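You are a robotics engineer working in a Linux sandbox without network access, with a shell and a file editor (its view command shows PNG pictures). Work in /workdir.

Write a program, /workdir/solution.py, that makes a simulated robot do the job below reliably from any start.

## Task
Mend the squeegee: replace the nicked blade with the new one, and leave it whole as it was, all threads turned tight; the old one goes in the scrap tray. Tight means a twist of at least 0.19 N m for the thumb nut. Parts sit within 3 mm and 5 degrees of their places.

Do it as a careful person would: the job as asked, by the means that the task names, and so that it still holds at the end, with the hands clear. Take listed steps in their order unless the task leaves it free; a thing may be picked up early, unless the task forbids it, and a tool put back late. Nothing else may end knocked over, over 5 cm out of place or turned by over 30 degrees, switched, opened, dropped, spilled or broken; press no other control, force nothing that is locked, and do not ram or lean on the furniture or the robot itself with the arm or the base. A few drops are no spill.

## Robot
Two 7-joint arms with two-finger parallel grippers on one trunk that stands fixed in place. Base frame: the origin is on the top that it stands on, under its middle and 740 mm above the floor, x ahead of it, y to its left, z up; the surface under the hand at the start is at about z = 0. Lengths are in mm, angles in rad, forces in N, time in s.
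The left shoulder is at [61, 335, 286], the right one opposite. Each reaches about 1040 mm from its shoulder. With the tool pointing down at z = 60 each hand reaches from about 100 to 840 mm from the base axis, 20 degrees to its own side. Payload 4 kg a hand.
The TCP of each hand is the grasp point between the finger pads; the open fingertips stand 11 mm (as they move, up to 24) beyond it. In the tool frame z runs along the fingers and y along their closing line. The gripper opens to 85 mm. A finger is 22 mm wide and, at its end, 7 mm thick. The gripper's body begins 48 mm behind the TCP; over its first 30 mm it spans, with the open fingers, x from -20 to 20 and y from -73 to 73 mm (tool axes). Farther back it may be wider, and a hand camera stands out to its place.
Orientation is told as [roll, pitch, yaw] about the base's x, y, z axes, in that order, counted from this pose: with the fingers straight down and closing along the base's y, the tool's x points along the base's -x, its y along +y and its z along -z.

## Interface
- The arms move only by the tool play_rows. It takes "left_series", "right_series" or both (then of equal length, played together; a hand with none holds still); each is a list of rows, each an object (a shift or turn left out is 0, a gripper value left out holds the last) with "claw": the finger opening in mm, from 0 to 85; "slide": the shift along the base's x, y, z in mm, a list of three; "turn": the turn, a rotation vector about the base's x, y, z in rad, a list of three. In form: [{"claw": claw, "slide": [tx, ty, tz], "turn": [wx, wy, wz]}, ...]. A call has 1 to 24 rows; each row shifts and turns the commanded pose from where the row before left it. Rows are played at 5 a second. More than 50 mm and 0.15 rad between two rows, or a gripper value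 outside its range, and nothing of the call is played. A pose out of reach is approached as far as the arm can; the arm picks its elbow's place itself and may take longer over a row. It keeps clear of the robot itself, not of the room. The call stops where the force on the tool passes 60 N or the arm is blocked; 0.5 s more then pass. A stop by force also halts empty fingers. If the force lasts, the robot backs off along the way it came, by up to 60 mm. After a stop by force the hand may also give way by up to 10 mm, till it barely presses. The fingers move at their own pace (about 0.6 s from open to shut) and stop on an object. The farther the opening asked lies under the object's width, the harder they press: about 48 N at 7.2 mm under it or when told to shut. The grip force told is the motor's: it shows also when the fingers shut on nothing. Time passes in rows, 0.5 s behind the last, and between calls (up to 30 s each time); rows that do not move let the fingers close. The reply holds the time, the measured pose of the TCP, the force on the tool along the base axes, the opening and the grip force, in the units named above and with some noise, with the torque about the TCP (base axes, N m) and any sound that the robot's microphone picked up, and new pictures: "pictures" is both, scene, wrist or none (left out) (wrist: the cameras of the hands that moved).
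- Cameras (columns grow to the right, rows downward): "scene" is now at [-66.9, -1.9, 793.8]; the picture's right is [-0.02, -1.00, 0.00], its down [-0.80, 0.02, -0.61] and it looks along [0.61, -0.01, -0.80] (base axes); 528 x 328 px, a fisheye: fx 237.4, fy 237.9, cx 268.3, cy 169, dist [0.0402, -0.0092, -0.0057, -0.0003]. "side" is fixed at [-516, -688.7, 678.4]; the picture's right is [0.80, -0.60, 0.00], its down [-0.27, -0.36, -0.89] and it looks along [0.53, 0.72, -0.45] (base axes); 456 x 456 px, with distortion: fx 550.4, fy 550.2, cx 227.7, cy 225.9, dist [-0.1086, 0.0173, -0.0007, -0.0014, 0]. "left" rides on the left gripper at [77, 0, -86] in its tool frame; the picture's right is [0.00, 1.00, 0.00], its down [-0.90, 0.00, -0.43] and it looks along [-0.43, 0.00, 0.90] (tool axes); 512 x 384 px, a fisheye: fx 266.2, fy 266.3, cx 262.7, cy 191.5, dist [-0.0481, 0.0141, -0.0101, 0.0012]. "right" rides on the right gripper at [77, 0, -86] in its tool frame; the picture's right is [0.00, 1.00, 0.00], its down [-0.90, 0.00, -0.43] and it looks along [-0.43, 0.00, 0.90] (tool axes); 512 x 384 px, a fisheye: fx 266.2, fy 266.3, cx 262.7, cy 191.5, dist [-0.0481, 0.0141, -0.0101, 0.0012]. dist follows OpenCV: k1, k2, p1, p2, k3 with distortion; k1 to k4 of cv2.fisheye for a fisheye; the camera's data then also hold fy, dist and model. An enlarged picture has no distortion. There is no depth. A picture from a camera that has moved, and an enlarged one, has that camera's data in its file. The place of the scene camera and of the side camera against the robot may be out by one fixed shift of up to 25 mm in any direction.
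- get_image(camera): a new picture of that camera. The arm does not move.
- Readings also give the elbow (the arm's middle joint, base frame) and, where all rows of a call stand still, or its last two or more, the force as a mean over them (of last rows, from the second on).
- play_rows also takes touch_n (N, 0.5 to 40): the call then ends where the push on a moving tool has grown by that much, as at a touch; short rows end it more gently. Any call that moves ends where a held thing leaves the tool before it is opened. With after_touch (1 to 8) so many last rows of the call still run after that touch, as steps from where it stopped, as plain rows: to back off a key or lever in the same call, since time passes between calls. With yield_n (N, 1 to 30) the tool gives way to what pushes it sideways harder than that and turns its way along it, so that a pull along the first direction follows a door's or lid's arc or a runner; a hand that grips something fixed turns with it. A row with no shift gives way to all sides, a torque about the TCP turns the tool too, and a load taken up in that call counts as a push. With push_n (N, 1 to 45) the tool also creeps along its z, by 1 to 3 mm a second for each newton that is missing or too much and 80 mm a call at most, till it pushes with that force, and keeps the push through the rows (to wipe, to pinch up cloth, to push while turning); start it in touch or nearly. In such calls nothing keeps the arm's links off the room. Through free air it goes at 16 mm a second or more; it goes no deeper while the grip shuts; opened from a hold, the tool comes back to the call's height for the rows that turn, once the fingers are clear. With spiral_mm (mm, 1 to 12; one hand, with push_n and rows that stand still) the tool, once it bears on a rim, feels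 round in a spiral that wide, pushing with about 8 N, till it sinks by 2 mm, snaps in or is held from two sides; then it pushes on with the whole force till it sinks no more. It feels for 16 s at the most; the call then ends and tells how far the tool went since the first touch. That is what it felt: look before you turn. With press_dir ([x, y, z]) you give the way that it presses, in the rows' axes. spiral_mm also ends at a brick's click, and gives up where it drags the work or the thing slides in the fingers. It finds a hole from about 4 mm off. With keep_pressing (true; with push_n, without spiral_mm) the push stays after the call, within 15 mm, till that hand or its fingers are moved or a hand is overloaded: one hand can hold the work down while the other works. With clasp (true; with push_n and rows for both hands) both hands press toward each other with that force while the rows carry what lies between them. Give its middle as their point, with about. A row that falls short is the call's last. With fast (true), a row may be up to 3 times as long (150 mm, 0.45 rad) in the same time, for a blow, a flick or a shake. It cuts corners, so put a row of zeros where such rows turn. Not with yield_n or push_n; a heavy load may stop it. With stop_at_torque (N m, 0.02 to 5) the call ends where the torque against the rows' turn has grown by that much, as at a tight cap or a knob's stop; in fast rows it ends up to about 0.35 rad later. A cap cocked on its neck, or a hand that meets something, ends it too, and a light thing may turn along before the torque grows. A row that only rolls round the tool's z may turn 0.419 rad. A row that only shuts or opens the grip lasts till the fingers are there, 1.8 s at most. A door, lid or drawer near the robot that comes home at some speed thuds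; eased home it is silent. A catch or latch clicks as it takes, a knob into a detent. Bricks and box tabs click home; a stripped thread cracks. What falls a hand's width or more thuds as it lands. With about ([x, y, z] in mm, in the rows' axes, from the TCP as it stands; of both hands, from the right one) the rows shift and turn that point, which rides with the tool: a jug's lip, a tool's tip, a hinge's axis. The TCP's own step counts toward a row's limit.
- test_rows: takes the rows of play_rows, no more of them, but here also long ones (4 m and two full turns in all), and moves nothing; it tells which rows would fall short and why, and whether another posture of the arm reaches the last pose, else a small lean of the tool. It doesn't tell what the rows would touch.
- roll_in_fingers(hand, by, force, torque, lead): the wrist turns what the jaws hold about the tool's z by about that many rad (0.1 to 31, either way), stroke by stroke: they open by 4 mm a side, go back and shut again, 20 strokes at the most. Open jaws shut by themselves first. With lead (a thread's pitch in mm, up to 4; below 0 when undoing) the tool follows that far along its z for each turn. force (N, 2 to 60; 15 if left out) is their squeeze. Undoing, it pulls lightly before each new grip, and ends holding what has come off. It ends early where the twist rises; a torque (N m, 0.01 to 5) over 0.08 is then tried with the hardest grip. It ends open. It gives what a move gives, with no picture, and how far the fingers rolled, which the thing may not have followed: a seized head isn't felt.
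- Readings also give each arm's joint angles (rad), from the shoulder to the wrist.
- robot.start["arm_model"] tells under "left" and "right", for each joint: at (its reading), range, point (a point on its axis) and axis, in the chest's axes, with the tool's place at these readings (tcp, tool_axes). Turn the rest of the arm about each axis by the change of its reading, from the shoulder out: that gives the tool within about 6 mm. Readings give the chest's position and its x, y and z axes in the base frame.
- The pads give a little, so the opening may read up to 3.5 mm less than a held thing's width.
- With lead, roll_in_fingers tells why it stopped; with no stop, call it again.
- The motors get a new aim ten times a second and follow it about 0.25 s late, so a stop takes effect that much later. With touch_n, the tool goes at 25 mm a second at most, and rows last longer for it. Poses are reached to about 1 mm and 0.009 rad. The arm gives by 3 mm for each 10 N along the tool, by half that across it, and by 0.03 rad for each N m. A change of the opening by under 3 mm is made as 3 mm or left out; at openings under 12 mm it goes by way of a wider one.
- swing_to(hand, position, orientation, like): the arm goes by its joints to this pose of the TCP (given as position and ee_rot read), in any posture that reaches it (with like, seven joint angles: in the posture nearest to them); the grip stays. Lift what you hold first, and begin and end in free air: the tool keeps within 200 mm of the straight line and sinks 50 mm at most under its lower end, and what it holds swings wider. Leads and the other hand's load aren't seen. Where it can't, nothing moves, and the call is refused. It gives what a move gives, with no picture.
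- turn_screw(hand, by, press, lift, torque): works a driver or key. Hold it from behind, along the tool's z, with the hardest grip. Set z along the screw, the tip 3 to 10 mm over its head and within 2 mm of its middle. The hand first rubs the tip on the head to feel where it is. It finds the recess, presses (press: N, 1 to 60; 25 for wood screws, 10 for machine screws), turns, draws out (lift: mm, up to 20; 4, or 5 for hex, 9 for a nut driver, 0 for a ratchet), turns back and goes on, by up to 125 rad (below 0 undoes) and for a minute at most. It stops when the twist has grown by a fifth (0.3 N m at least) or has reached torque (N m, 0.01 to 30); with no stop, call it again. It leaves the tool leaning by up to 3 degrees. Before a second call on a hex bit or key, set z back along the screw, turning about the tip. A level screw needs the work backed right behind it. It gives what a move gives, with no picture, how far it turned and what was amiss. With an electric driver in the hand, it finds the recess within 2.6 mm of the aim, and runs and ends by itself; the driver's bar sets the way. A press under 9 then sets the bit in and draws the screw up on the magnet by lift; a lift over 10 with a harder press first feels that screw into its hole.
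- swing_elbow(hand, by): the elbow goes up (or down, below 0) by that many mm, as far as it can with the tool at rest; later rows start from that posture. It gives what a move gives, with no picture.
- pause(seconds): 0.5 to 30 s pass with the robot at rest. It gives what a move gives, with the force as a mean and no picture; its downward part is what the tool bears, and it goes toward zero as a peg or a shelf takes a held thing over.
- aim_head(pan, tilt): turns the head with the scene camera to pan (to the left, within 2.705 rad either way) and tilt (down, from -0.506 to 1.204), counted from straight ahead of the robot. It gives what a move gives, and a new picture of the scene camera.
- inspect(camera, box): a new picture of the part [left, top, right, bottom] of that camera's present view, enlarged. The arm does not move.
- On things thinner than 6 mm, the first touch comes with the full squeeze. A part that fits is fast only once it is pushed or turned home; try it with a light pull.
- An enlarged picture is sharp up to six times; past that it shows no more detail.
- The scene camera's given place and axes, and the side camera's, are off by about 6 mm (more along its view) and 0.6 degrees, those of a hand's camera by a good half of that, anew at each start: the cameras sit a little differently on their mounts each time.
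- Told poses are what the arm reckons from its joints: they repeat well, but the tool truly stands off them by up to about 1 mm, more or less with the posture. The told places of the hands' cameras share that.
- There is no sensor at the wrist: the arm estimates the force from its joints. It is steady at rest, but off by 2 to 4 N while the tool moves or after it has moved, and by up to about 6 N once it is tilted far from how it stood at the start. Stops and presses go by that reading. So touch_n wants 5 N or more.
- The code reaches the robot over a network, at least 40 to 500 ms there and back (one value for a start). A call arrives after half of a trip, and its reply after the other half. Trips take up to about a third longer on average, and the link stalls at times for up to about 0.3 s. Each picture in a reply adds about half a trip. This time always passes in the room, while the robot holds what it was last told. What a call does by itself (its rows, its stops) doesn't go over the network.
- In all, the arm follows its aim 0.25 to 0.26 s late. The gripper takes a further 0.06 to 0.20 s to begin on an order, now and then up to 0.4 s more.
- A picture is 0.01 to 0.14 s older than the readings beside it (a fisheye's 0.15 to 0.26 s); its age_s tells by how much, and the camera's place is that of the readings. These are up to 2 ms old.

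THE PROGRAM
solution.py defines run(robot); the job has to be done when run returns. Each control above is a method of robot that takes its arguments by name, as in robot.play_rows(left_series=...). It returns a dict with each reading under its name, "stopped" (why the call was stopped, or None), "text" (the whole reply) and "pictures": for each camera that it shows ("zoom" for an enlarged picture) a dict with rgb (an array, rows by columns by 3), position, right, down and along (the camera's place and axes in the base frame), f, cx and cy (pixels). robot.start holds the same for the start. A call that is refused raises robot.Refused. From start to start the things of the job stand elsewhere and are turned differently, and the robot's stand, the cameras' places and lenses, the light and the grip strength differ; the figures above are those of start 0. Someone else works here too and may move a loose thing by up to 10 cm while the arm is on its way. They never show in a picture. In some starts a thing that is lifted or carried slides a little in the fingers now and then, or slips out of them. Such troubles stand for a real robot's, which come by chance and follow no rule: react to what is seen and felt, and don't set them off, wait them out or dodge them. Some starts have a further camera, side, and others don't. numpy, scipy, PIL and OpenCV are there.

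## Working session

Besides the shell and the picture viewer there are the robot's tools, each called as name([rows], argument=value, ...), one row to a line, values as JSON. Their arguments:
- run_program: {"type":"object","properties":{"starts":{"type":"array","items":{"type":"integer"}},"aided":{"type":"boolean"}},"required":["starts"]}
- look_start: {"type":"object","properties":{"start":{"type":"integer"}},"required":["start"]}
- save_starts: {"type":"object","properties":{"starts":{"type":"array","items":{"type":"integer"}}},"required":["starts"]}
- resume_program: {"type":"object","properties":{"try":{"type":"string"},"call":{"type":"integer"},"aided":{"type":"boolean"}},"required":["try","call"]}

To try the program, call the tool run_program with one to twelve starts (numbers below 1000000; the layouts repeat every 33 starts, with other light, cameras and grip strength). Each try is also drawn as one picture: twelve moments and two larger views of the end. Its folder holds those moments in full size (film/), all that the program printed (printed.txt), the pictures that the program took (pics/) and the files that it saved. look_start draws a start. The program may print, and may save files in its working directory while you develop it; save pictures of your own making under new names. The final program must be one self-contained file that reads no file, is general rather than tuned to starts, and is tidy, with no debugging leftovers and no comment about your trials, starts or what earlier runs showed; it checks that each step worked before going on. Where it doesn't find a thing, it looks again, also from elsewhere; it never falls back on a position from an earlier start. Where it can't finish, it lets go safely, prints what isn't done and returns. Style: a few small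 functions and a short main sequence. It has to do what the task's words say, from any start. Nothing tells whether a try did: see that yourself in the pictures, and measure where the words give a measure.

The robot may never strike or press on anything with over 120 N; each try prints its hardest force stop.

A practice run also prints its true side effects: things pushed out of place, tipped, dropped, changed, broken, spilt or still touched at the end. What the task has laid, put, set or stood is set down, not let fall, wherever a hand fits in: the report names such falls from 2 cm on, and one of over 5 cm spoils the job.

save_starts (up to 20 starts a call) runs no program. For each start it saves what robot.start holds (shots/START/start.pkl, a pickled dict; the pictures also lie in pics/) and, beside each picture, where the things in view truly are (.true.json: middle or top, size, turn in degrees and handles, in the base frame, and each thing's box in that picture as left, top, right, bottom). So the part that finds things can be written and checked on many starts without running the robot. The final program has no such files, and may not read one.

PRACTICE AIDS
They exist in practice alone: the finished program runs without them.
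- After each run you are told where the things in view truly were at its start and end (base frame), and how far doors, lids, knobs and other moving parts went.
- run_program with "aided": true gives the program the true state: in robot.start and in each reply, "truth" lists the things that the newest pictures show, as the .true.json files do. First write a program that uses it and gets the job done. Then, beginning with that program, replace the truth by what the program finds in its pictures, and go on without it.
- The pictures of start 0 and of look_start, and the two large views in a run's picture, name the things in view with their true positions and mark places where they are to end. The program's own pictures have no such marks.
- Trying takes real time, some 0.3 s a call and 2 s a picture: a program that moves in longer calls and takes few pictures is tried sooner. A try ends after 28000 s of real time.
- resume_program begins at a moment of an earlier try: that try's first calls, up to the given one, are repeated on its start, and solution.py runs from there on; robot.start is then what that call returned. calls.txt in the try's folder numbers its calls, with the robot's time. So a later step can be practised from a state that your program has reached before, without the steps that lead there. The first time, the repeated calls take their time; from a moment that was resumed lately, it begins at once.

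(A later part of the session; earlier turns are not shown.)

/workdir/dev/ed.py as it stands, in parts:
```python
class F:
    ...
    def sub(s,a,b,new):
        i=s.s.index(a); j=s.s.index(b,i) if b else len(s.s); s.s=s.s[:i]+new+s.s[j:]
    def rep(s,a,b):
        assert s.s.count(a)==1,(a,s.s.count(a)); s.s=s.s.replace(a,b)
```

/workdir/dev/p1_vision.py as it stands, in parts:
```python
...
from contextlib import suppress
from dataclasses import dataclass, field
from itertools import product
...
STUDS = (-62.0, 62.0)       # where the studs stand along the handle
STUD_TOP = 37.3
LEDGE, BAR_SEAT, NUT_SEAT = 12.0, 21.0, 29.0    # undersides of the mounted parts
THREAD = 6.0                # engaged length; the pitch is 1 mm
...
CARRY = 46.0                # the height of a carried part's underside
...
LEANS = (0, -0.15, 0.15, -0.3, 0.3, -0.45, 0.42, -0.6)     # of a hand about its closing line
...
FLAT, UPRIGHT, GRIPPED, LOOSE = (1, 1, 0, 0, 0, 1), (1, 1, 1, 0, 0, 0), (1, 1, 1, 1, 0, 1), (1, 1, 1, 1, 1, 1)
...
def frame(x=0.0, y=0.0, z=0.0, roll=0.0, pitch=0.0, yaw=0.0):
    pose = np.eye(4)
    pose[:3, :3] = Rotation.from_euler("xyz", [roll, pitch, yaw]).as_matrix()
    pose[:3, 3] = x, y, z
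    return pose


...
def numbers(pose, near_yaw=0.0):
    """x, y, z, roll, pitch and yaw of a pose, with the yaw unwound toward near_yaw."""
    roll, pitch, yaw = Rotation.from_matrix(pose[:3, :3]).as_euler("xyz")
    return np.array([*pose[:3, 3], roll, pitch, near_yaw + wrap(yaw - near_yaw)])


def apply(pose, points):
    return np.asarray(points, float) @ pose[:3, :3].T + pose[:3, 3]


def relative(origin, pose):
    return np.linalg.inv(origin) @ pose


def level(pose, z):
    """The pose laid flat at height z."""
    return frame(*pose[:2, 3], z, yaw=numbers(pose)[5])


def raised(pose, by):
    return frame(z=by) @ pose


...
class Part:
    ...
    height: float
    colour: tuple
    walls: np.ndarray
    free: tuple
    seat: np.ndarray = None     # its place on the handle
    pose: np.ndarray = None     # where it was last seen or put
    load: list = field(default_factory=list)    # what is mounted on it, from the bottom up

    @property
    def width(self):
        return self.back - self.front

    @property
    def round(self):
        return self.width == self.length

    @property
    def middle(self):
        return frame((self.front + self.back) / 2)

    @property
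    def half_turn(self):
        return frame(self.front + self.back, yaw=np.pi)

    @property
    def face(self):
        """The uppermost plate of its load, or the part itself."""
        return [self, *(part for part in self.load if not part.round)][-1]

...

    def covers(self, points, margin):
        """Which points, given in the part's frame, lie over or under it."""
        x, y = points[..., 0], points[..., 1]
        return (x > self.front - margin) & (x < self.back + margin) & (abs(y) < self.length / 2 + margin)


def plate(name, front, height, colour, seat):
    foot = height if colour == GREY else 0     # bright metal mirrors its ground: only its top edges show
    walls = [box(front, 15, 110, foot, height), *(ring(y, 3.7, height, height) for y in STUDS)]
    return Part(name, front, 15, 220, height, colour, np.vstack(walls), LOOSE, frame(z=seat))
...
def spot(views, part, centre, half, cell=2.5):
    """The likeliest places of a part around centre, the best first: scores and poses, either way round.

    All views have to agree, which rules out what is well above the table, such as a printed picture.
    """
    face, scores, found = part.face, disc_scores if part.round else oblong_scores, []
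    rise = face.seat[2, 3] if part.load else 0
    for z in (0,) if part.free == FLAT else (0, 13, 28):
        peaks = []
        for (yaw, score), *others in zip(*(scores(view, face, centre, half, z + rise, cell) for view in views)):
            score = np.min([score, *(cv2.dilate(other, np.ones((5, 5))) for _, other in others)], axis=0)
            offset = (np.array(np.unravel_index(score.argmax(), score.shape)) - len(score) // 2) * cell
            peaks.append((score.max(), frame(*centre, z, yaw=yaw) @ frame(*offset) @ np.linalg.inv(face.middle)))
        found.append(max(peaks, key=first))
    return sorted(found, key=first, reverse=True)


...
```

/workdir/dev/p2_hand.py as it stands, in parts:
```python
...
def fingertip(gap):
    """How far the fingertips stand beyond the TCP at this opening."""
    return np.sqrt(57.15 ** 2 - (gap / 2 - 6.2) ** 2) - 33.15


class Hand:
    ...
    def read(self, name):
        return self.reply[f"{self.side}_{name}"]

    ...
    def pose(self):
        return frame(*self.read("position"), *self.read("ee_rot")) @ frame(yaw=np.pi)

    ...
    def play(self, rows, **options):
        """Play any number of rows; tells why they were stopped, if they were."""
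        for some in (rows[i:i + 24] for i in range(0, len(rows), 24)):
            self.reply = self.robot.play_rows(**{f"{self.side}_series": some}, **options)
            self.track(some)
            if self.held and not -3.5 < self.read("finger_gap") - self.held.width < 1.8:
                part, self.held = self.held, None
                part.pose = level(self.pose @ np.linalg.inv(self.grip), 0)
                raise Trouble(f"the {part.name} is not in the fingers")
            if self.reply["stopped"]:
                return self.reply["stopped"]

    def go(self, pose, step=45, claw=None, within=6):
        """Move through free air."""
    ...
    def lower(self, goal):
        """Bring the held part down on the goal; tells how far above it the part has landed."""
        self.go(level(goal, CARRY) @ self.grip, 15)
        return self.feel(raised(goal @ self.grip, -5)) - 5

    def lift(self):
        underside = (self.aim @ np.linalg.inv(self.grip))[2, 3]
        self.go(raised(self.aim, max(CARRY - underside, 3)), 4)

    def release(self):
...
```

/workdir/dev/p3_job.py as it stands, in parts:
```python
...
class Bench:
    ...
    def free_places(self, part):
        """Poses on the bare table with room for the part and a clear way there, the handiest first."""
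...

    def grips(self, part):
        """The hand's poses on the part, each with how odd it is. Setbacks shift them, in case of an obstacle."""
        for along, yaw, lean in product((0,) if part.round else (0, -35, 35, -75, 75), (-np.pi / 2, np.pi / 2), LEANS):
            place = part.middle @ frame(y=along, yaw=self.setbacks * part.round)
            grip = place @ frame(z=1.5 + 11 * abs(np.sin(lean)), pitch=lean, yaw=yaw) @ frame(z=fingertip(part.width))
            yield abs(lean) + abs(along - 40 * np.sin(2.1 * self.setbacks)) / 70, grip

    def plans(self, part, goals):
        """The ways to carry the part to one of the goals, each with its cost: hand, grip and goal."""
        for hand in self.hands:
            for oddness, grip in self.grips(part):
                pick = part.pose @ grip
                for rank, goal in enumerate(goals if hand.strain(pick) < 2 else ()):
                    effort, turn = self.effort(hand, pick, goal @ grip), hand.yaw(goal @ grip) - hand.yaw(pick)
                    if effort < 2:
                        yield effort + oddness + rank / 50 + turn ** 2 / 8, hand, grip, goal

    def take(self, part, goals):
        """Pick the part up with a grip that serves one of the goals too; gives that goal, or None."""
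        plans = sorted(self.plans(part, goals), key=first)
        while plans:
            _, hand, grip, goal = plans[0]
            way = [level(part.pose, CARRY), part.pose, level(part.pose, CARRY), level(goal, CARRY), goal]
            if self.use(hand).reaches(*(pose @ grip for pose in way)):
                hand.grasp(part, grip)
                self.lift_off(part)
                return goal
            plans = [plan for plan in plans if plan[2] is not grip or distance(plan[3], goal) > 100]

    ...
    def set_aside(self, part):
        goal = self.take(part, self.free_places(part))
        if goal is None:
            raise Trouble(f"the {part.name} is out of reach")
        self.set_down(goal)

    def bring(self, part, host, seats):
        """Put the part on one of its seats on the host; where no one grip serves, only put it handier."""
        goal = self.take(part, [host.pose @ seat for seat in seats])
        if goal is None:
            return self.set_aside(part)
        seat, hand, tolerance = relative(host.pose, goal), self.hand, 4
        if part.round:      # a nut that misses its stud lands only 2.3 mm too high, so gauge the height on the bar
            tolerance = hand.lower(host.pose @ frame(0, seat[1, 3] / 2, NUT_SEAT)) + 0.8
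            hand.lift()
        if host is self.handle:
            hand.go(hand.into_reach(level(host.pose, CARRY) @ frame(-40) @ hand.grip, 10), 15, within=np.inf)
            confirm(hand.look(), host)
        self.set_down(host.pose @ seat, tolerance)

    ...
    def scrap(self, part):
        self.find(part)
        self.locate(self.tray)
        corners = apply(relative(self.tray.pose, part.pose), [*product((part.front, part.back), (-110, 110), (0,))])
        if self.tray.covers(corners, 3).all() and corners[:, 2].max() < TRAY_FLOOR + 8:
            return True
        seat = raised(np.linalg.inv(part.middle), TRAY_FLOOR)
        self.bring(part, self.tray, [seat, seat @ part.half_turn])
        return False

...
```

```bash
cd /workdir/dev; cat p9_debug.py; cat mk.sh ed.py lg; ls; ls ../runs | tail -30
```

```text
# ================= practice only =================
import pickle, traceback, time as _time
np.set_printoptions(precision=1, suppress=True, linewidth=220)
_LOG=open('log.txt','w'); _S={'n':0,'t':0,'truth':{},'calls':0}
def _N(p):
    n=numbers(p); n[3:]=np.degrees(n[3:]); return '['+' '.join('%.1f'%v for v in n)+']'
def _fmt(a):
    if isinstance(a,Part): return a.name
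    if isinstance(a,Hand): return a.side
    if isinstance(a,View): return getattr(a,'tag','view')
    if isinstance(a,np.ndarray): return _N(a) if a.shape==(4,4) else ('' if a.size>6 else str(a))
    if isinstance(a,(list,tuple)): return '('+','.join(_fmt(x) for x in a)+')' if len(a)<=4 else ''
    if isinstance(a,(float,np.floating)): return '%.2f'%a
    return getattr(a,'__name__',str(a))
def log(*a): print('%4d %6.1f'%(_S['calls'],_S['t']),*a,file=_LOG,flush=True)
def _trace(owner,name,before=False):
    f=getattr(owner,name) if owner else globals()[name]
    def g(*a,**k):
        args=' '.join(_fmt(x) for x in a if not isinstance(x,Bench))
        if before: log('>>',name,args)
        t=_time.process_time()
        try: r=f(*a,**k)
        except Trouble as e:
            if not getattr(e,'seen',0): log('!!! TROUBLE',name,e); e.seen=1
            raise
        t=_time.process_time()-t
        if not before: log('  ',name,args,'->',_fmt(r),'(%.1fs)'%t if t>1.5 else '')
        return r
    g.__name__=name; g.__doc__=f.__doc__
    setattr(owner,name,g) if owner else globals().__setitem__(name,g)
_trace(None,'spot')
_fit=fit
def fit(views,*a,**k):
    r=_fit(views,*a,**k)
    if len(views)==1: log('   fit',views[0].tag,_N(a[1]),'->',_fmt(r))
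    return r
for _n in('feel','reaches','lower'): _trace(Hand,_n)
for _n in('grasp','release','park'): _trace(Hand,_n,True)
for _n,_f in list(vars(Bench).items()):
    if callable(_f) and _n[0]!='_' and _n not in('use','effort','hand_for','lookouts','sightings','look_for','grips','free_places','achieve','plans','under','clearance'): _trace(Bench,_n,_n not in('find','take','measure','twist_tight','swing_room'))
_measure=Bench.measure
def _m(self,part,guess):
    n=_S['n']; before=part.pose; r=_measure(self,part,guess)
    pickle.dump(dict(part=part.name,load=[p.name for p in part.load],guess=guess,before=before,views=range(n+1,_S['n']+1),result=r,truth=_S.get('now'),
        screens=[(p.name,p.pose) for p in self.parts if p is not part and p not in part.load]),open('m%03d.pkl'%(n+1),'wb'))
    return r
Bench.measure=_m
INJECT=0.25
_play=Hand.play; _grasp=Hand.grasp
def _g(self,part,grip):
    _grasp(self,part,grip); rng=_S.setdefault('rng',np.random.default_rng(int(abs(self.robot.start['pictures']['scene']['rgb'].sum()))))
    _S['drop']=rng.uniform(5,200 if part.round else 330) if rng.random()<INJECT else 1e9
def _p(self,rows,**o):
    if self.held and not o:
        for i,r in enumerate(rows):
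            _S['drop']=_S.get('drop',1e9)-np.linalg.norm(r.get('slide',0))
            if _S['drop']<0:
                _S['drop']=1e9; log('!!! INJECT',self.held.name)
                rows=[*rows[:i],{**r,'claw':self.held.width+9},*rows[i+1:i+3],{}]
                if len(rows)>24: _play(self,rows[:-8]); rows=rows[-8:]
                break
    return _play(self,rows,**o)
Hand.play=_p; Hand.grasp=_g
_vi=View.__init__
def _view(s,*a,**k):
    _vi(s,*a,**k); _S['n']+=1; s.tag='v%03d'%_S['n']
    p=dict(s.picture); p.update(hand=s.hand,gap=s.gap,mount=s.mount); pickle.dump(p,open(s.tag+'.pkl','wb'))
View.__init__=_view
class _Robot:
    def __init__(s,r): s.r=r; s.start=r.start; s.Refused=r.Refused; s.note(r.start)
    def note(s,rep):
        _S['t']=rep.get('time',_S['t']); ch=[]; _S['now']=rep.get('truth')
        for t in rep.get('truth') or []:
            if 'centre' in t and abs(t['centre'][1])<900 and t['name'] in('squeegee handle','clamp bar','thumb nut','nicked blade','new blade','blade rest','scrap tray','leaflet'):
                d='%s %d,%d,%d y%d t%d'%(t['name'],*t['centre'],t['yaw']+90,t['tilt']); h=_S['truth'].setdefault(t['name'],[])
                if d not in h[-(6 if 'nut' in d else 1):]: h.append(d); ch.append(d)
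        if ch: log('      TRUE','; '.join(ch))
    def __getattr__(s,name):
        f=getattr(s.r,name)
        def g(**k):
            rep=f(**k); _S['calls']+=1; _S['t']=rep.get('time',_S['t'])
            if name=='play_rows':
                h=_S['h']='left' if 'left_series' in k else 'right'; o={a:b for a,b in k.items() if 'series' not in a}
                log('        .',h[0],len(k[h+'_series']),o or '',rep[h+'_position'],rep[h+'_ee_rot'],'F',rep[h+'_force'],'Tz',rep[h+'_wrist_torque'][2],'gap',rep[h+'_finger_gap'],rep[h+'_grasp_force'],'j',np.array(rep[h+'_joint angles'])[[0,1,2,6]],rep['stopped'] or '')
            if name=='swing_to': log('   swing',rep[k['hand']+'_position'],rep[k['hand']+'_joint angles'])
            if name=='pause' and 'h' in _S and rep[_S['h']+'_finger_gap']<28: log('        pause F',rep[_S['h']+'_force'],'T',rep[_S['h']+'_wrist_torque'])
            x={a:b for a,b in rep.items() if a not in s.start and a!='truth' and 'mean' not in a and not any(w in a for w in('every row','joints allow','taken','stopped in'))}
            if x: log('      EXTRA',name,str(x)[:330])
            s.note(rep); return rep
        return g
_run=run
def run(robot):
    try: (globals().get('experiment') or _run)(_Robot(robot))
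    except Exception: traceback.print_exc(file=_LOG); _LOG.flush(); raise
#!/bin/sh
cd /workdir; cat dev/p1_vision.py dev/p2_hand.py dev/p3_job.py "$@" > solution.py; python3 -m py_compile solution.py
class F:
    def __init__(s,f): s.f='/workdir/dev/'+f; s.s=open(s.f).read()
    def __enter__(s): return s
    def __exit__(s,t,*a):
        if t is None: open(s.f,'w').write(s.s)
    def sub(s,a,b,new):
        i=s.s.index(a); j=s.s.index(b,i) if b else len(s.s); s.s=s.s[:i]+new+s.s[j:]
    def rep(s,a,b):
        assert s.s.count(a)==1,(a,s.s.count(a)); s.s=s.s.replace(a,b)
#!/bin/sh
# lg run from to [grep pattern] [width]
awk -v a=$2 -v b=$3 '$1>=a && $1<=b' /workdir/runs/$1/log.txt | grep -E "${4:-.}" | grep -v reaches | sed -E 's/^ *([0-9]+) +[0-9.]+/\1/; s/\{.touch_n.: 7\}/touch/; s/\{.push_n[^}]*\}/push/; s/,\[[^]]*\]\) *(\(.*s\))?$/)/; s/ j \[[^]]*\]//; s/ +/ /g; s/squeegee //; s/thumb //g; s/\.0\b//g; s/, /,/g' | cut -c1-${5:-170}
base.py
cm.png
cm.py
e1.py
e10.py
e11.py
e2.py
e3.py
e4.py
e5.py
e6.py
e7.py
e8.py
e9.py
ed.py
flip.py
gaps.py
lg
mk.sh
mont.py
moved.py
mv
odd.py
p1_vision.py
p2_hand.py
p3_job.py
p3_old.py
p9_debug.py
pr.py
rel.py
seat
sumry.py
t.png
t1.py
tq.py
tw.py
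vt.py
x1.py
023_start84
023_start97
024_start129
024_start30
024_start46
024_start63
024_start66
024_start80
024_start86
024_start96
025_start30
026_start30
026_start46
026_start63
026_start66
026_start80
026_start86
027_start35
027_start63
027_start66
027_start80
027_start86
028_start100
028_start108
028_start109
028_start110
028_start113
028_start80
028_start96
028_start99
```

```bash
cd /workdir/runs; for d in $(ls -d 0[12]*_start* | tail -120); do [ -f $d/log.txt ] || continue; grep -q INJECT $d/log.txt && continue; n=$(grep -m1 'not in the fingers' $d/log.txt | awk '{print $1}'); [ -n "$n" ] && { echo "== $d call $n"; ../dev/lg $d $((n-3)) $n '\. [lr] |TROUBLE|TRUE' 150 | cut -c1-150 | grep -v '^$' | tail -6; }; done | head -90
```

```text
== 018_start1 call 222
220 !!! TROUBLE bring the scrap tray is not where it should be
221 . l 1 [235.8,-291,71.2] [-0.005,-0.002,1.711] F [0.7,-2.8,-1.8] Tz -0.07 gap 56 40.1 
221 TRUE nicked blade 236,-291,54 y8 t0
222 . l 24 [312.6,8,68.8] [-0.002,0,1.477] F [2.4,-1.3,0.3] Tz 0.09 gap 41.2 0 stopped in row 21 (left hand): the held thing left the tool; the comman
222 TRUE nicked blade 316,-16,38 y-11 t9
222 !!! TROUBLE lower the nicked blade is not in the fingers
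== 019_start0 call 354
352 TRUE new blade 343,545,5 y-35 t0
353 . r 10 touch [329.9,460.4,29] [-0.011,0.604,-2.175] F [-0.3,-3.1,7.4] Tz 0.32 gap 66.6 1 
353 TRUE new blade 343,546,4 y-35 t0
354 . r 2 [330.9,462,33.1] [-0.018,0.607,-2.178] F [-0.3,-2.9,10] Tz 0.16 gap 41.6 1.5 
354 TRUE new blade 359,541,4 y-37 t0
354 !!! TROUBLE grasp the new blade is not in the fingers
== 019_start19 call 271
269 TRUE new blade 142,154,17 y0 t0
270 . r 9 [141.2,153.8,68.1] [0.002,0,-1.567] F [0,-0.5,0.4] Tz -0.12 gap 56.1 38 
270 TRUE new blade 142,154,51 y0 t0
271 . r 19 [172.1,90.8,67.7] [0,0.004,-1.454] F [-0.4,0.3,1.8] Tz -0.04 gap 37.7 0 stopped in row 5 (right hand): the held thing left the tool; the co
271 TRUE new blade 217,104,5 y-29 t0
271 !!! TROUBLE bring the new blade is not in the fingers
== 023_start29 call 201
199 TRUE clamp bar 261,20,25 y-10 t1; nicked blade 248,22,16 y-10 t1
200 . r 7 [260.7,18.9,72.2] [-0.004,0.005,-1.742] F [0.2,1.2,-3.3] Tz -0.19 gap 30 35.8 
200 TRUE handle 293,14,18 y-10 t0; clamp bar 261,20,51 y-10 t1; nicked blade 248,22,16 y-10 t0
201 . r 6 [173.3,28.9,72] [-0.002,0.005,-1.742] F [0.6,-0.1,-0.9] Tz 0.1 gap 14.8 0.1 stopped in row 6 (right hand): the held thing left the tool; the
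201 TRUE clamp bar 181,30,4 y-10 t0
201 !!! TROUBLE lower the clamp bar is not in the fingers
== 023_start35 call 206
204 . l 2 [188.3,-101.9,45.7] [0.003,0,1.002] F [-0.6,0.1,0.4] Tz -0.01 gap 29.9 44.1 
205 . l 7 [188.7,-101.6,70.7] [0.001,0,1.002] F [1.1,1.5,-2.5] Tz -0.13 gap 29.9 44.4 
205 TRUE clamp bar 188,-102,50 y-32 t0
206 . l 24 [234.5,-14.7,70.6] [0.002,0.002,1] F [-0.2,-1.1,0] Tz -0.08 gap 14.3 0.1 stopped in row 7 (left hand): the held thing left the tool; the co
206 TRUE clamp bar 207,-47,33 y-33 t40
206 !!! TROUBLE lower the clamp bar is not in the fingers
== 023_start37 call 307
305 . r 10 touch [346.6,88.2,25] [0.003,0,2.683] F [-0.2,0.2,1.9] Tz 0.12 gap 40.3 0.1 
306 . r 2 [346.5,88.3,25.2] [0.002,0,2.683] F [-0.4,0.2,2.3] Tz 0.11 gap 29.9 43.7 
306 TRUE clamp bar 346,88,4 y244 t0
307 . r 12 [345.5,88.6,58] [0.002,0,2.683] F [1.5,-0.1,0.2] Tz 0.17 gap 14.4 0 stopped in row 9 (right hand): the held thing left the tool; the comman
307 TRUE clamp bar 347,89,4 y244 t0
307 !!! TROUBLE lift_off the clamp bar is not in the fingers
== 023_start39 call 256
254 TRUE nicked blade 354,-311,50 y23 t1
255 . r 3 [370.8,-352.8,65.9] [-0.007,-0.002,-1.1] F [0.9,0.3,-5] Tz -0.1 gap 56.1 38.1 
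255 TRUE nicked blade 371,-354,50 y27 t1
256 . r 22 touch [370.6,-352.2,57.8] [-0.007,-0.002,-1.1] F [0.2,1.1,-2.6] Tz 0.14 gap 41.1 0 stopped in row 5 (right hand): the held thing left the t
256 TRUE nicked blade 381,-348,9 y28 t0; scrap tray 372,-352,15 y27 t0
256 !!! TROUBLE feel the nicked blade is not in the fingers
== 023_start97 call 355
353 . r 3 [283.2,1,45.2] [-0.005,-0.003,-1.801] F [-1.5,-0.1,0.9] Tz -0.04 gap 36.4 0 
353 TRUE nut 230,-50,8 y231 t0
354 . r 10 touch [282.5,0.9,25.9] [0.004,0,-1.801] F [-0.5,2.1,2] Tz -0.04 gap 36.4 0.1 
355 . r 2 [282.5,0.8,25.8] [0.004,0,-1.801] F [-0.5,2,1.9] Tz -0.03 gap 10.4 0 
355 !!! TROUBLE grasp the first nut is not in the fingers
== 024_start129 call 711
710 . r 1 [341.9,289.4,76.6] [0.003,0.169,-2.865] F [-0.1,-0.4,-2.4] Tz -0.08 gap 29.9 47.2 
710 TRUE clamp bar 346,290,50 y-74 t1
711 . r 24 touch [341.8,289.4,49] [0.003,0.168,-2.866] F [0.5,-0.5,-0.8] Tz 0.02 gap 14.5 0 stopped in row 14 (right hand): the held thing left the to
711 TRUE clamp bar 349,282,4 y-74 t0
711 !!! TROUBLE feel the clamp bar is not in the fingers
== 024_start86 call 369
367 . l 3 [304.6,163,45.7] [-0.002,0,1.534] F [-0.6,1.4,-0.2] Tz 0.06 gap 36.1 0.1 
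367 TRUE nut 334,217,8 y241 t0
368 . l 10 touch [303.8,163.6,25.3] [-0.002,0,1.534] F [0.8,-1.3,0.7] Tz 0.09 gap 35.6 0.1 
369 . l 2 [303.9,163.6,25.4] [-0.002,0,1.534] F [0.7,-1.2,0.7] Tz 0.08 gap 10.9 0.2 
369 !!! TROUBLE grasp the first nut is not in the fingers
== 026_start46 call 360
358 . l 3 [144.2,-156.9,45.2] [0.002,-0.004,1.368] F [0.3,-1.8,0.4] Tz -0.01 gap 35.6 0.1 
358 TRUE nut 101,-85,8 y225 t0
359 . l 10 touch [144.5,-156.8,25.2] [0.002,-0.004,1.368] F [0,-2.1,0.4] Tz 0.1 gap 35.6 0.1 
360 . l 2 [144.5,-156.8,25.5] [0.002,-0.004,1.368] F [0,-2.1,0.5] Tz 0.09 gap 10.9 0 
360 !!! TROUBLE grasp the first nut is not in the fingers
== 026_start66 call 394
391 . l 3 [422.4,553.8,45.2] [-0.004,-0.298,0.672] F [0.4,-3.8,0.4] Tz 0.36 gap 66 0.1 
392 . l 10 touch [422.3,553.7,24.9] [-0.002,-0.298,0.672] F [1.4,-2.1,-0.6] Tz 0.2 gap 66 0 
393 . l 2 [422.3,553.7,25.1] [-0.002,-0.298,0.672] F [1.6,-2.1,0] Tz 0.16 gap 56 47.6 
394 . l 12 [422.2,553.7,71.5] [-0.002,-0.298,0.672] F [1,-2.8,-1] Tz 0.19 gap 41.2 0.1 stopped in row 12 (left hand): the held thing left the tool; th
394 TRUE new blade 425,559,5 y-50 t0
394 !!! TROUBLE lift_off the new blade is not in the fingers
== 026_start86 call 239
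237 . r 10 touch [175.1,-17.8,36.8] [0,-0.417,-1.593] F [2.8,0.9,2.5] Tz -0.23 gap 66.4 0 
238 . r 2 [174.9,-17,37.3] [0,-0.417,-1.593] F [2,0.5,2.2] Tz -0.2 gap 56 35.4 
238 TRUE nicked blade 174,-26,16 y-1 t0
239 . r 9 [174.7,-17.3,52.7] [0,-0.417,-1.593] F [2.8,0.9,0.6] Tz -0.38 gap 41.2 0.1 stopped in row 5 (right hand): the held thing left the tool; the 
239 TRUE nicked blade 175,-26,16 y-1 t0
239 !!! TROUBLE lift_off the nicked blade is not in the fingers
== 028_start100 call 313
310 . r 3 [235.1,301.5,54.2] [0,-0.002,-1.29] F [0.2,0.1,0.7] Tz 0.1 gap 66.1 0.1 
311 . r 10 touch [236.1,301.5,34] [0,-0.002,-1.291] F [0.2,0.4,0.4] Tz 0.05 gap 66.1 0 
```

```bash
cd /workdir/dev; mkdir -p bak; cp p1_vision.py p2_hand.py p3_job.py bak/; cat > e12.py <<'EOF'
from ed import F
with F('p1_vision.py') as f:
    f.rep("from dataclasses import dataclass, field","from dataclasses import dataclass, field, replace")
    f.rep('''    @property
    def face(self):''','''    @property
    def steep(self):
        return abs(numbers(self.pose)[4]) > 0.45

    @property
    def righted(self):
        """From its own frame to that of the upright box round it, if it leans too steeply for a hand to follow."""
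        pitch = numbers(self.pose)[4] * self.steep
        depth = self.width * abs(np.sin(pitch)) + self.height * np.cos(pitch)
        return self.middle @ frame(z=self.height / 2, pitch=-pitch) @ frame(z=-depth / 2) @ np.linalg.inv(self.middle)

    @property
    def face(self):''')
    f.rep('''    rise = face.seat[2, 3] if part.load else 0
    for z in (0,) if part.free == FLAT else (0, 13, 28):
        peaks = []
        for (yaw, score), *others in zip(*(scores(view, face, centre, half, z + rise, cell) for view in views)):
''','''    rise = face.seat[2, 3] if part.load else 0
    lies = [(z, face) for z in ((rise,) if part.free == FLAT else (0, 13, 28))]
    if part.free == LOOSE and part.width < 40:      # a narrow plate may lean steeply on something
        lies.append((13, replace(part, back=part.back - part.width / 3)))
    for z, shape in lies:
        peaks = []
        for (yaw, score), *others in zip(*(scores(view, shape, centre, half, z, cell) for view in views)):
''')
with F('p2_hand.py') as f:
    f.rep('''            if self.held and not -3.5 < self.read("finger_gap") - self.held.width < 1.8:''',
          '''            if self.held and not -3.5 - 8 * self.held.steep < self.read("finger_gap") - self.held.width < 1.8:''')
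    f.rep("self.go(level(goal, CARRY) @ self.grip, 15)","self.go(raised(goal, CARRY - goal[2, 3]) @ self.grip, 15)")
with F('p3_job.py') as f:
    f.sub("    def grips(self, part):","    def plans(",'''    def hindrances(self, part, pose):
        """How many other things the fingertips would come down on, if a hand at this pose opened round the part."""
        tips = [*product((-13, 0, 13), np.outer((-1, 1), part.width / 2 + np.array([4, 13])).flat, [-fingertip(part.width)])]
        body = replace(self.handle, front=HANDLE_BODY, height=35)
        others = [other for other in (self.handle, body, self.tray, *self.parts) if other is not part]
        return sum(other.holds(apply(relative(other.pose, pose), tips)).any() for other in others)

    def grips(self, part):
        """The hand's poses on the part, each with how odd it is. Setbacks shift them, in case of an unknown obstacle."""
        for shift, yaw, lean in product((0, -35, 35, -75, 75, -98, 98), (-np.pi / 2, np.pi / 2), LEANS):
            place = part.righted @ part.middle @ (frame(yaw=shift / 63) if part.round else frame(y=shift))
            grip = place @ frame(z=1.5 + 11 * abs(np.sin(lean)), pitch=lean, yaw=yaw) @ frame(z=fingertip(part.width))
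            oddness = abs(lean) + abs(shift - 60 * np.sin(2.4 * self.setbacks)) / 70
            yield oddness + 2.5 * self.hindrances(part, part.pose @ grip), grip

''')
    f.rep("way = [level(part.pose, CARRY), part.pose, level(part.pose, CARRY), level(goal, CARRY), goal]",
          "above = [raised(pose, CARRY - pose[2, 3]) for pose in (part.pose, goal)]\n            way = [above[0], part.pose, *above, goal]")
    f.rep("goal = self.take(part, self.free_places(part))","goal = self.take(part, [place @ np.linalg.inv(part.righted) for place in self.free_places(part)])")
    f.rep("goal = self.take(part, [host.pose @ seat for seat in seats])","goal = None if part.steep else self.take(part, [host.pose @ seat for seat in seats])")
with F('p1_vision.py') as f:
    f.rep('''        return (x > self.front - margin) & (x < self.back + margin) & (abs(y) < self.length / 2 + margin)
''','''        return (x > self.front - margin) & (x < self.back + margin) & (abs(y) < self.length / 2 + margin)

    def holds(self, points):
        """Which such points lie in it or under it."""
        return self.covers(points, 0) & (points[..., 2] < self.height - 4)
''')
    f.rep("STUD_TOP = 37.3\n","HANDLE_BODY = 39.0          # where the thick part of the handle begins, behind the studs\n")
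with F('p9_debug.py') as f:
    f.rep("'under','clearance')","'under','clearance','hindrances')")
EOF
python3 e12.py; grep -n STUD_TOP p[123]*.py; ./mk.sh dev/p9_debug.py; cat x1.py | head -30; cat sumry.py
```

```text
def experiment(robot):
    b=Bench(robot)
    for h in b.hands: h.park()
    b.overview(); out=[]; T=dict()
    for y in (480,240,0,-240):
        for x in (180,360,480):
            if x==480 and y not in(0,240): continue
            b.use(b.hand_for(frame(x,y))); n=_S['n']
            for step in (60,-60):
                b.hand.look_down(frame(np.clip(x,200,400)+step,y+step),HIGH)
                for t in _S['now'] or []: T[t['name'],tuple(t.get('centre',()))]=t
            out.append((x,y,n+1,n+2))
    pickle.dump((out,T),open('pairs.pkl','wb'))
import sys,re,glob
for d in sys.argv[1:]:
    L=open(d+'/log.txt').read().split('\n'); pr=open(d+'/printed.txt').read()
    out=[]
    for l in L:
        if '!!!' in l: out.append(l.split()[0]+':'+re.sub(r'TROUBLE \w+ (the )?','',l.split('!!! ')[1])[:60])
        elif 'EXTRA' in l and 'sound' in l: out.append(l.split()[0]+':'+l.split('{')[1][:50])
        elif 'Traceback' in l: out.append('TRACEBACK '+L[-2])
    print(d.split('/')[-1],L[-2][:11],'|',' '.join(re.findall(r'with ([\d.-]+) N m',pr)),'|','NOT DONE '+pr.split('Not done:')[1].strip() if 'Not done' in pr else 'done','|','; '.join(out))
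```

```bash
cd /workdir/dev; cat > e13.py <<'EOF'
from ed import F
with F('p1_vision.py') as f:
    f.rep('''    def covers(self, points, margin):''','''    def corners(self, pose):
        """The corners of its underside at a pose."""
        return apply(pose, [*product((self.front, self.back), (-self.length / 2, self.length / 2), [0])])

    def aloft(self, pose):
        """The pose raised to the carrying height, or a little if it is there already."""
        return raised(pose, max(CARRY - self.corners(pose)[:, 2].min(), 3))

    def covers(self, points, margin):''')
with F('p2_hand.py') as f:
    f.rep("self.go(raised(goal, CARRY - goal[2, 3]) @ self.grip, 15)","self.go(self.held.aloft(goal) @ self.grip, 15)")
    f.rep('''        underside = (self.aim @ np.linalg.inv(self.grip))[2, 3]
        self.go(raised(self.aim, max(CARRY - underside, 3)), 4)
''','''        self.go(self.held.aloft(self.aim @ np.linalg.inv(self.grip)) @ self.grip, 4)
''')
with F('p3_job.py') as f:
    f.rep("above = [raised(pose, CARRY - pose[2, 3]) for pose in (part.pose, goal)]\n            way = [above[0], part.pose, *above, goal]",
          "way = [part.aloft(part.pose), part.pose, part.aloft(part.pose), part.aloft(goal), goal]")
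    f.rep("corners = apply(relative(self.tray.pose, part.pose), [*product((part.front, part.back), (-110, 110), (0,))])",
          "corners = part.corners(relative(self.tray.pose, part.pose))")
EOF
python3 e13.py; ./mk.sh dev/p9_debug.py; cd ../runs; for d in 028_start*; do python3 ../dev/sumry.py $d | cut -c1-200; done
```

```text
028_start100  668 1662.1 | 0.29 0.37 | done | 313:new blade is not in the fingers
028_start108 1167 2235.3 | 0.29 0.02 -0.03 0.29 | done | 194:INJECT second nut; 195:second nut is not in the fingers; 228:something is in the fingers' way at the second nut; 250:something is in the fi
028_start109  637 1502.4 | 0.36 0.29 | done | 242:INJECT nicked blade; 243:nicked blade is not in the fingers
028_start110  572 1262.1 |  | NOT DONE take off clamp bar | 143:INJECT first nut; 144:first nut is not in the fingers; 165:something is in the fingers' way at the first nut; 259:INJECT clamp bar; 260:
028_start113 1295 2564.8 |  | NOT DONE mount clamp bar | 253:INJECT second nut; 254:second nut is not in the fingers; 531:INJECT clamp bar; 532:clamp bar is not in the fingers; 573:INJECT clamp bar; 5
028_start80  775 1867.5 | 0.31 0.28 | done | 216:INJECT first nut; 217:first nut is not in the fingers; 300:INJECT second nut; 301:second nut is not in the fingers
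028_start96  635 1471.3 |  | NOT DONE mount clamp bar | 350:INJECT clamp bar; 351:clamp bar is not in the fingers; 390:something is in the fingers' way at the clamp bar; 425:something is in the finger
028_start99 1105 2111.1 | 0.25 0.04 0.04 0.36 | done | 383:new blade is not where it should be; 533:INJECT first nut; 534:first nut is not in the fingers; 680:INJECT second nut; 681:second nut is not 
```

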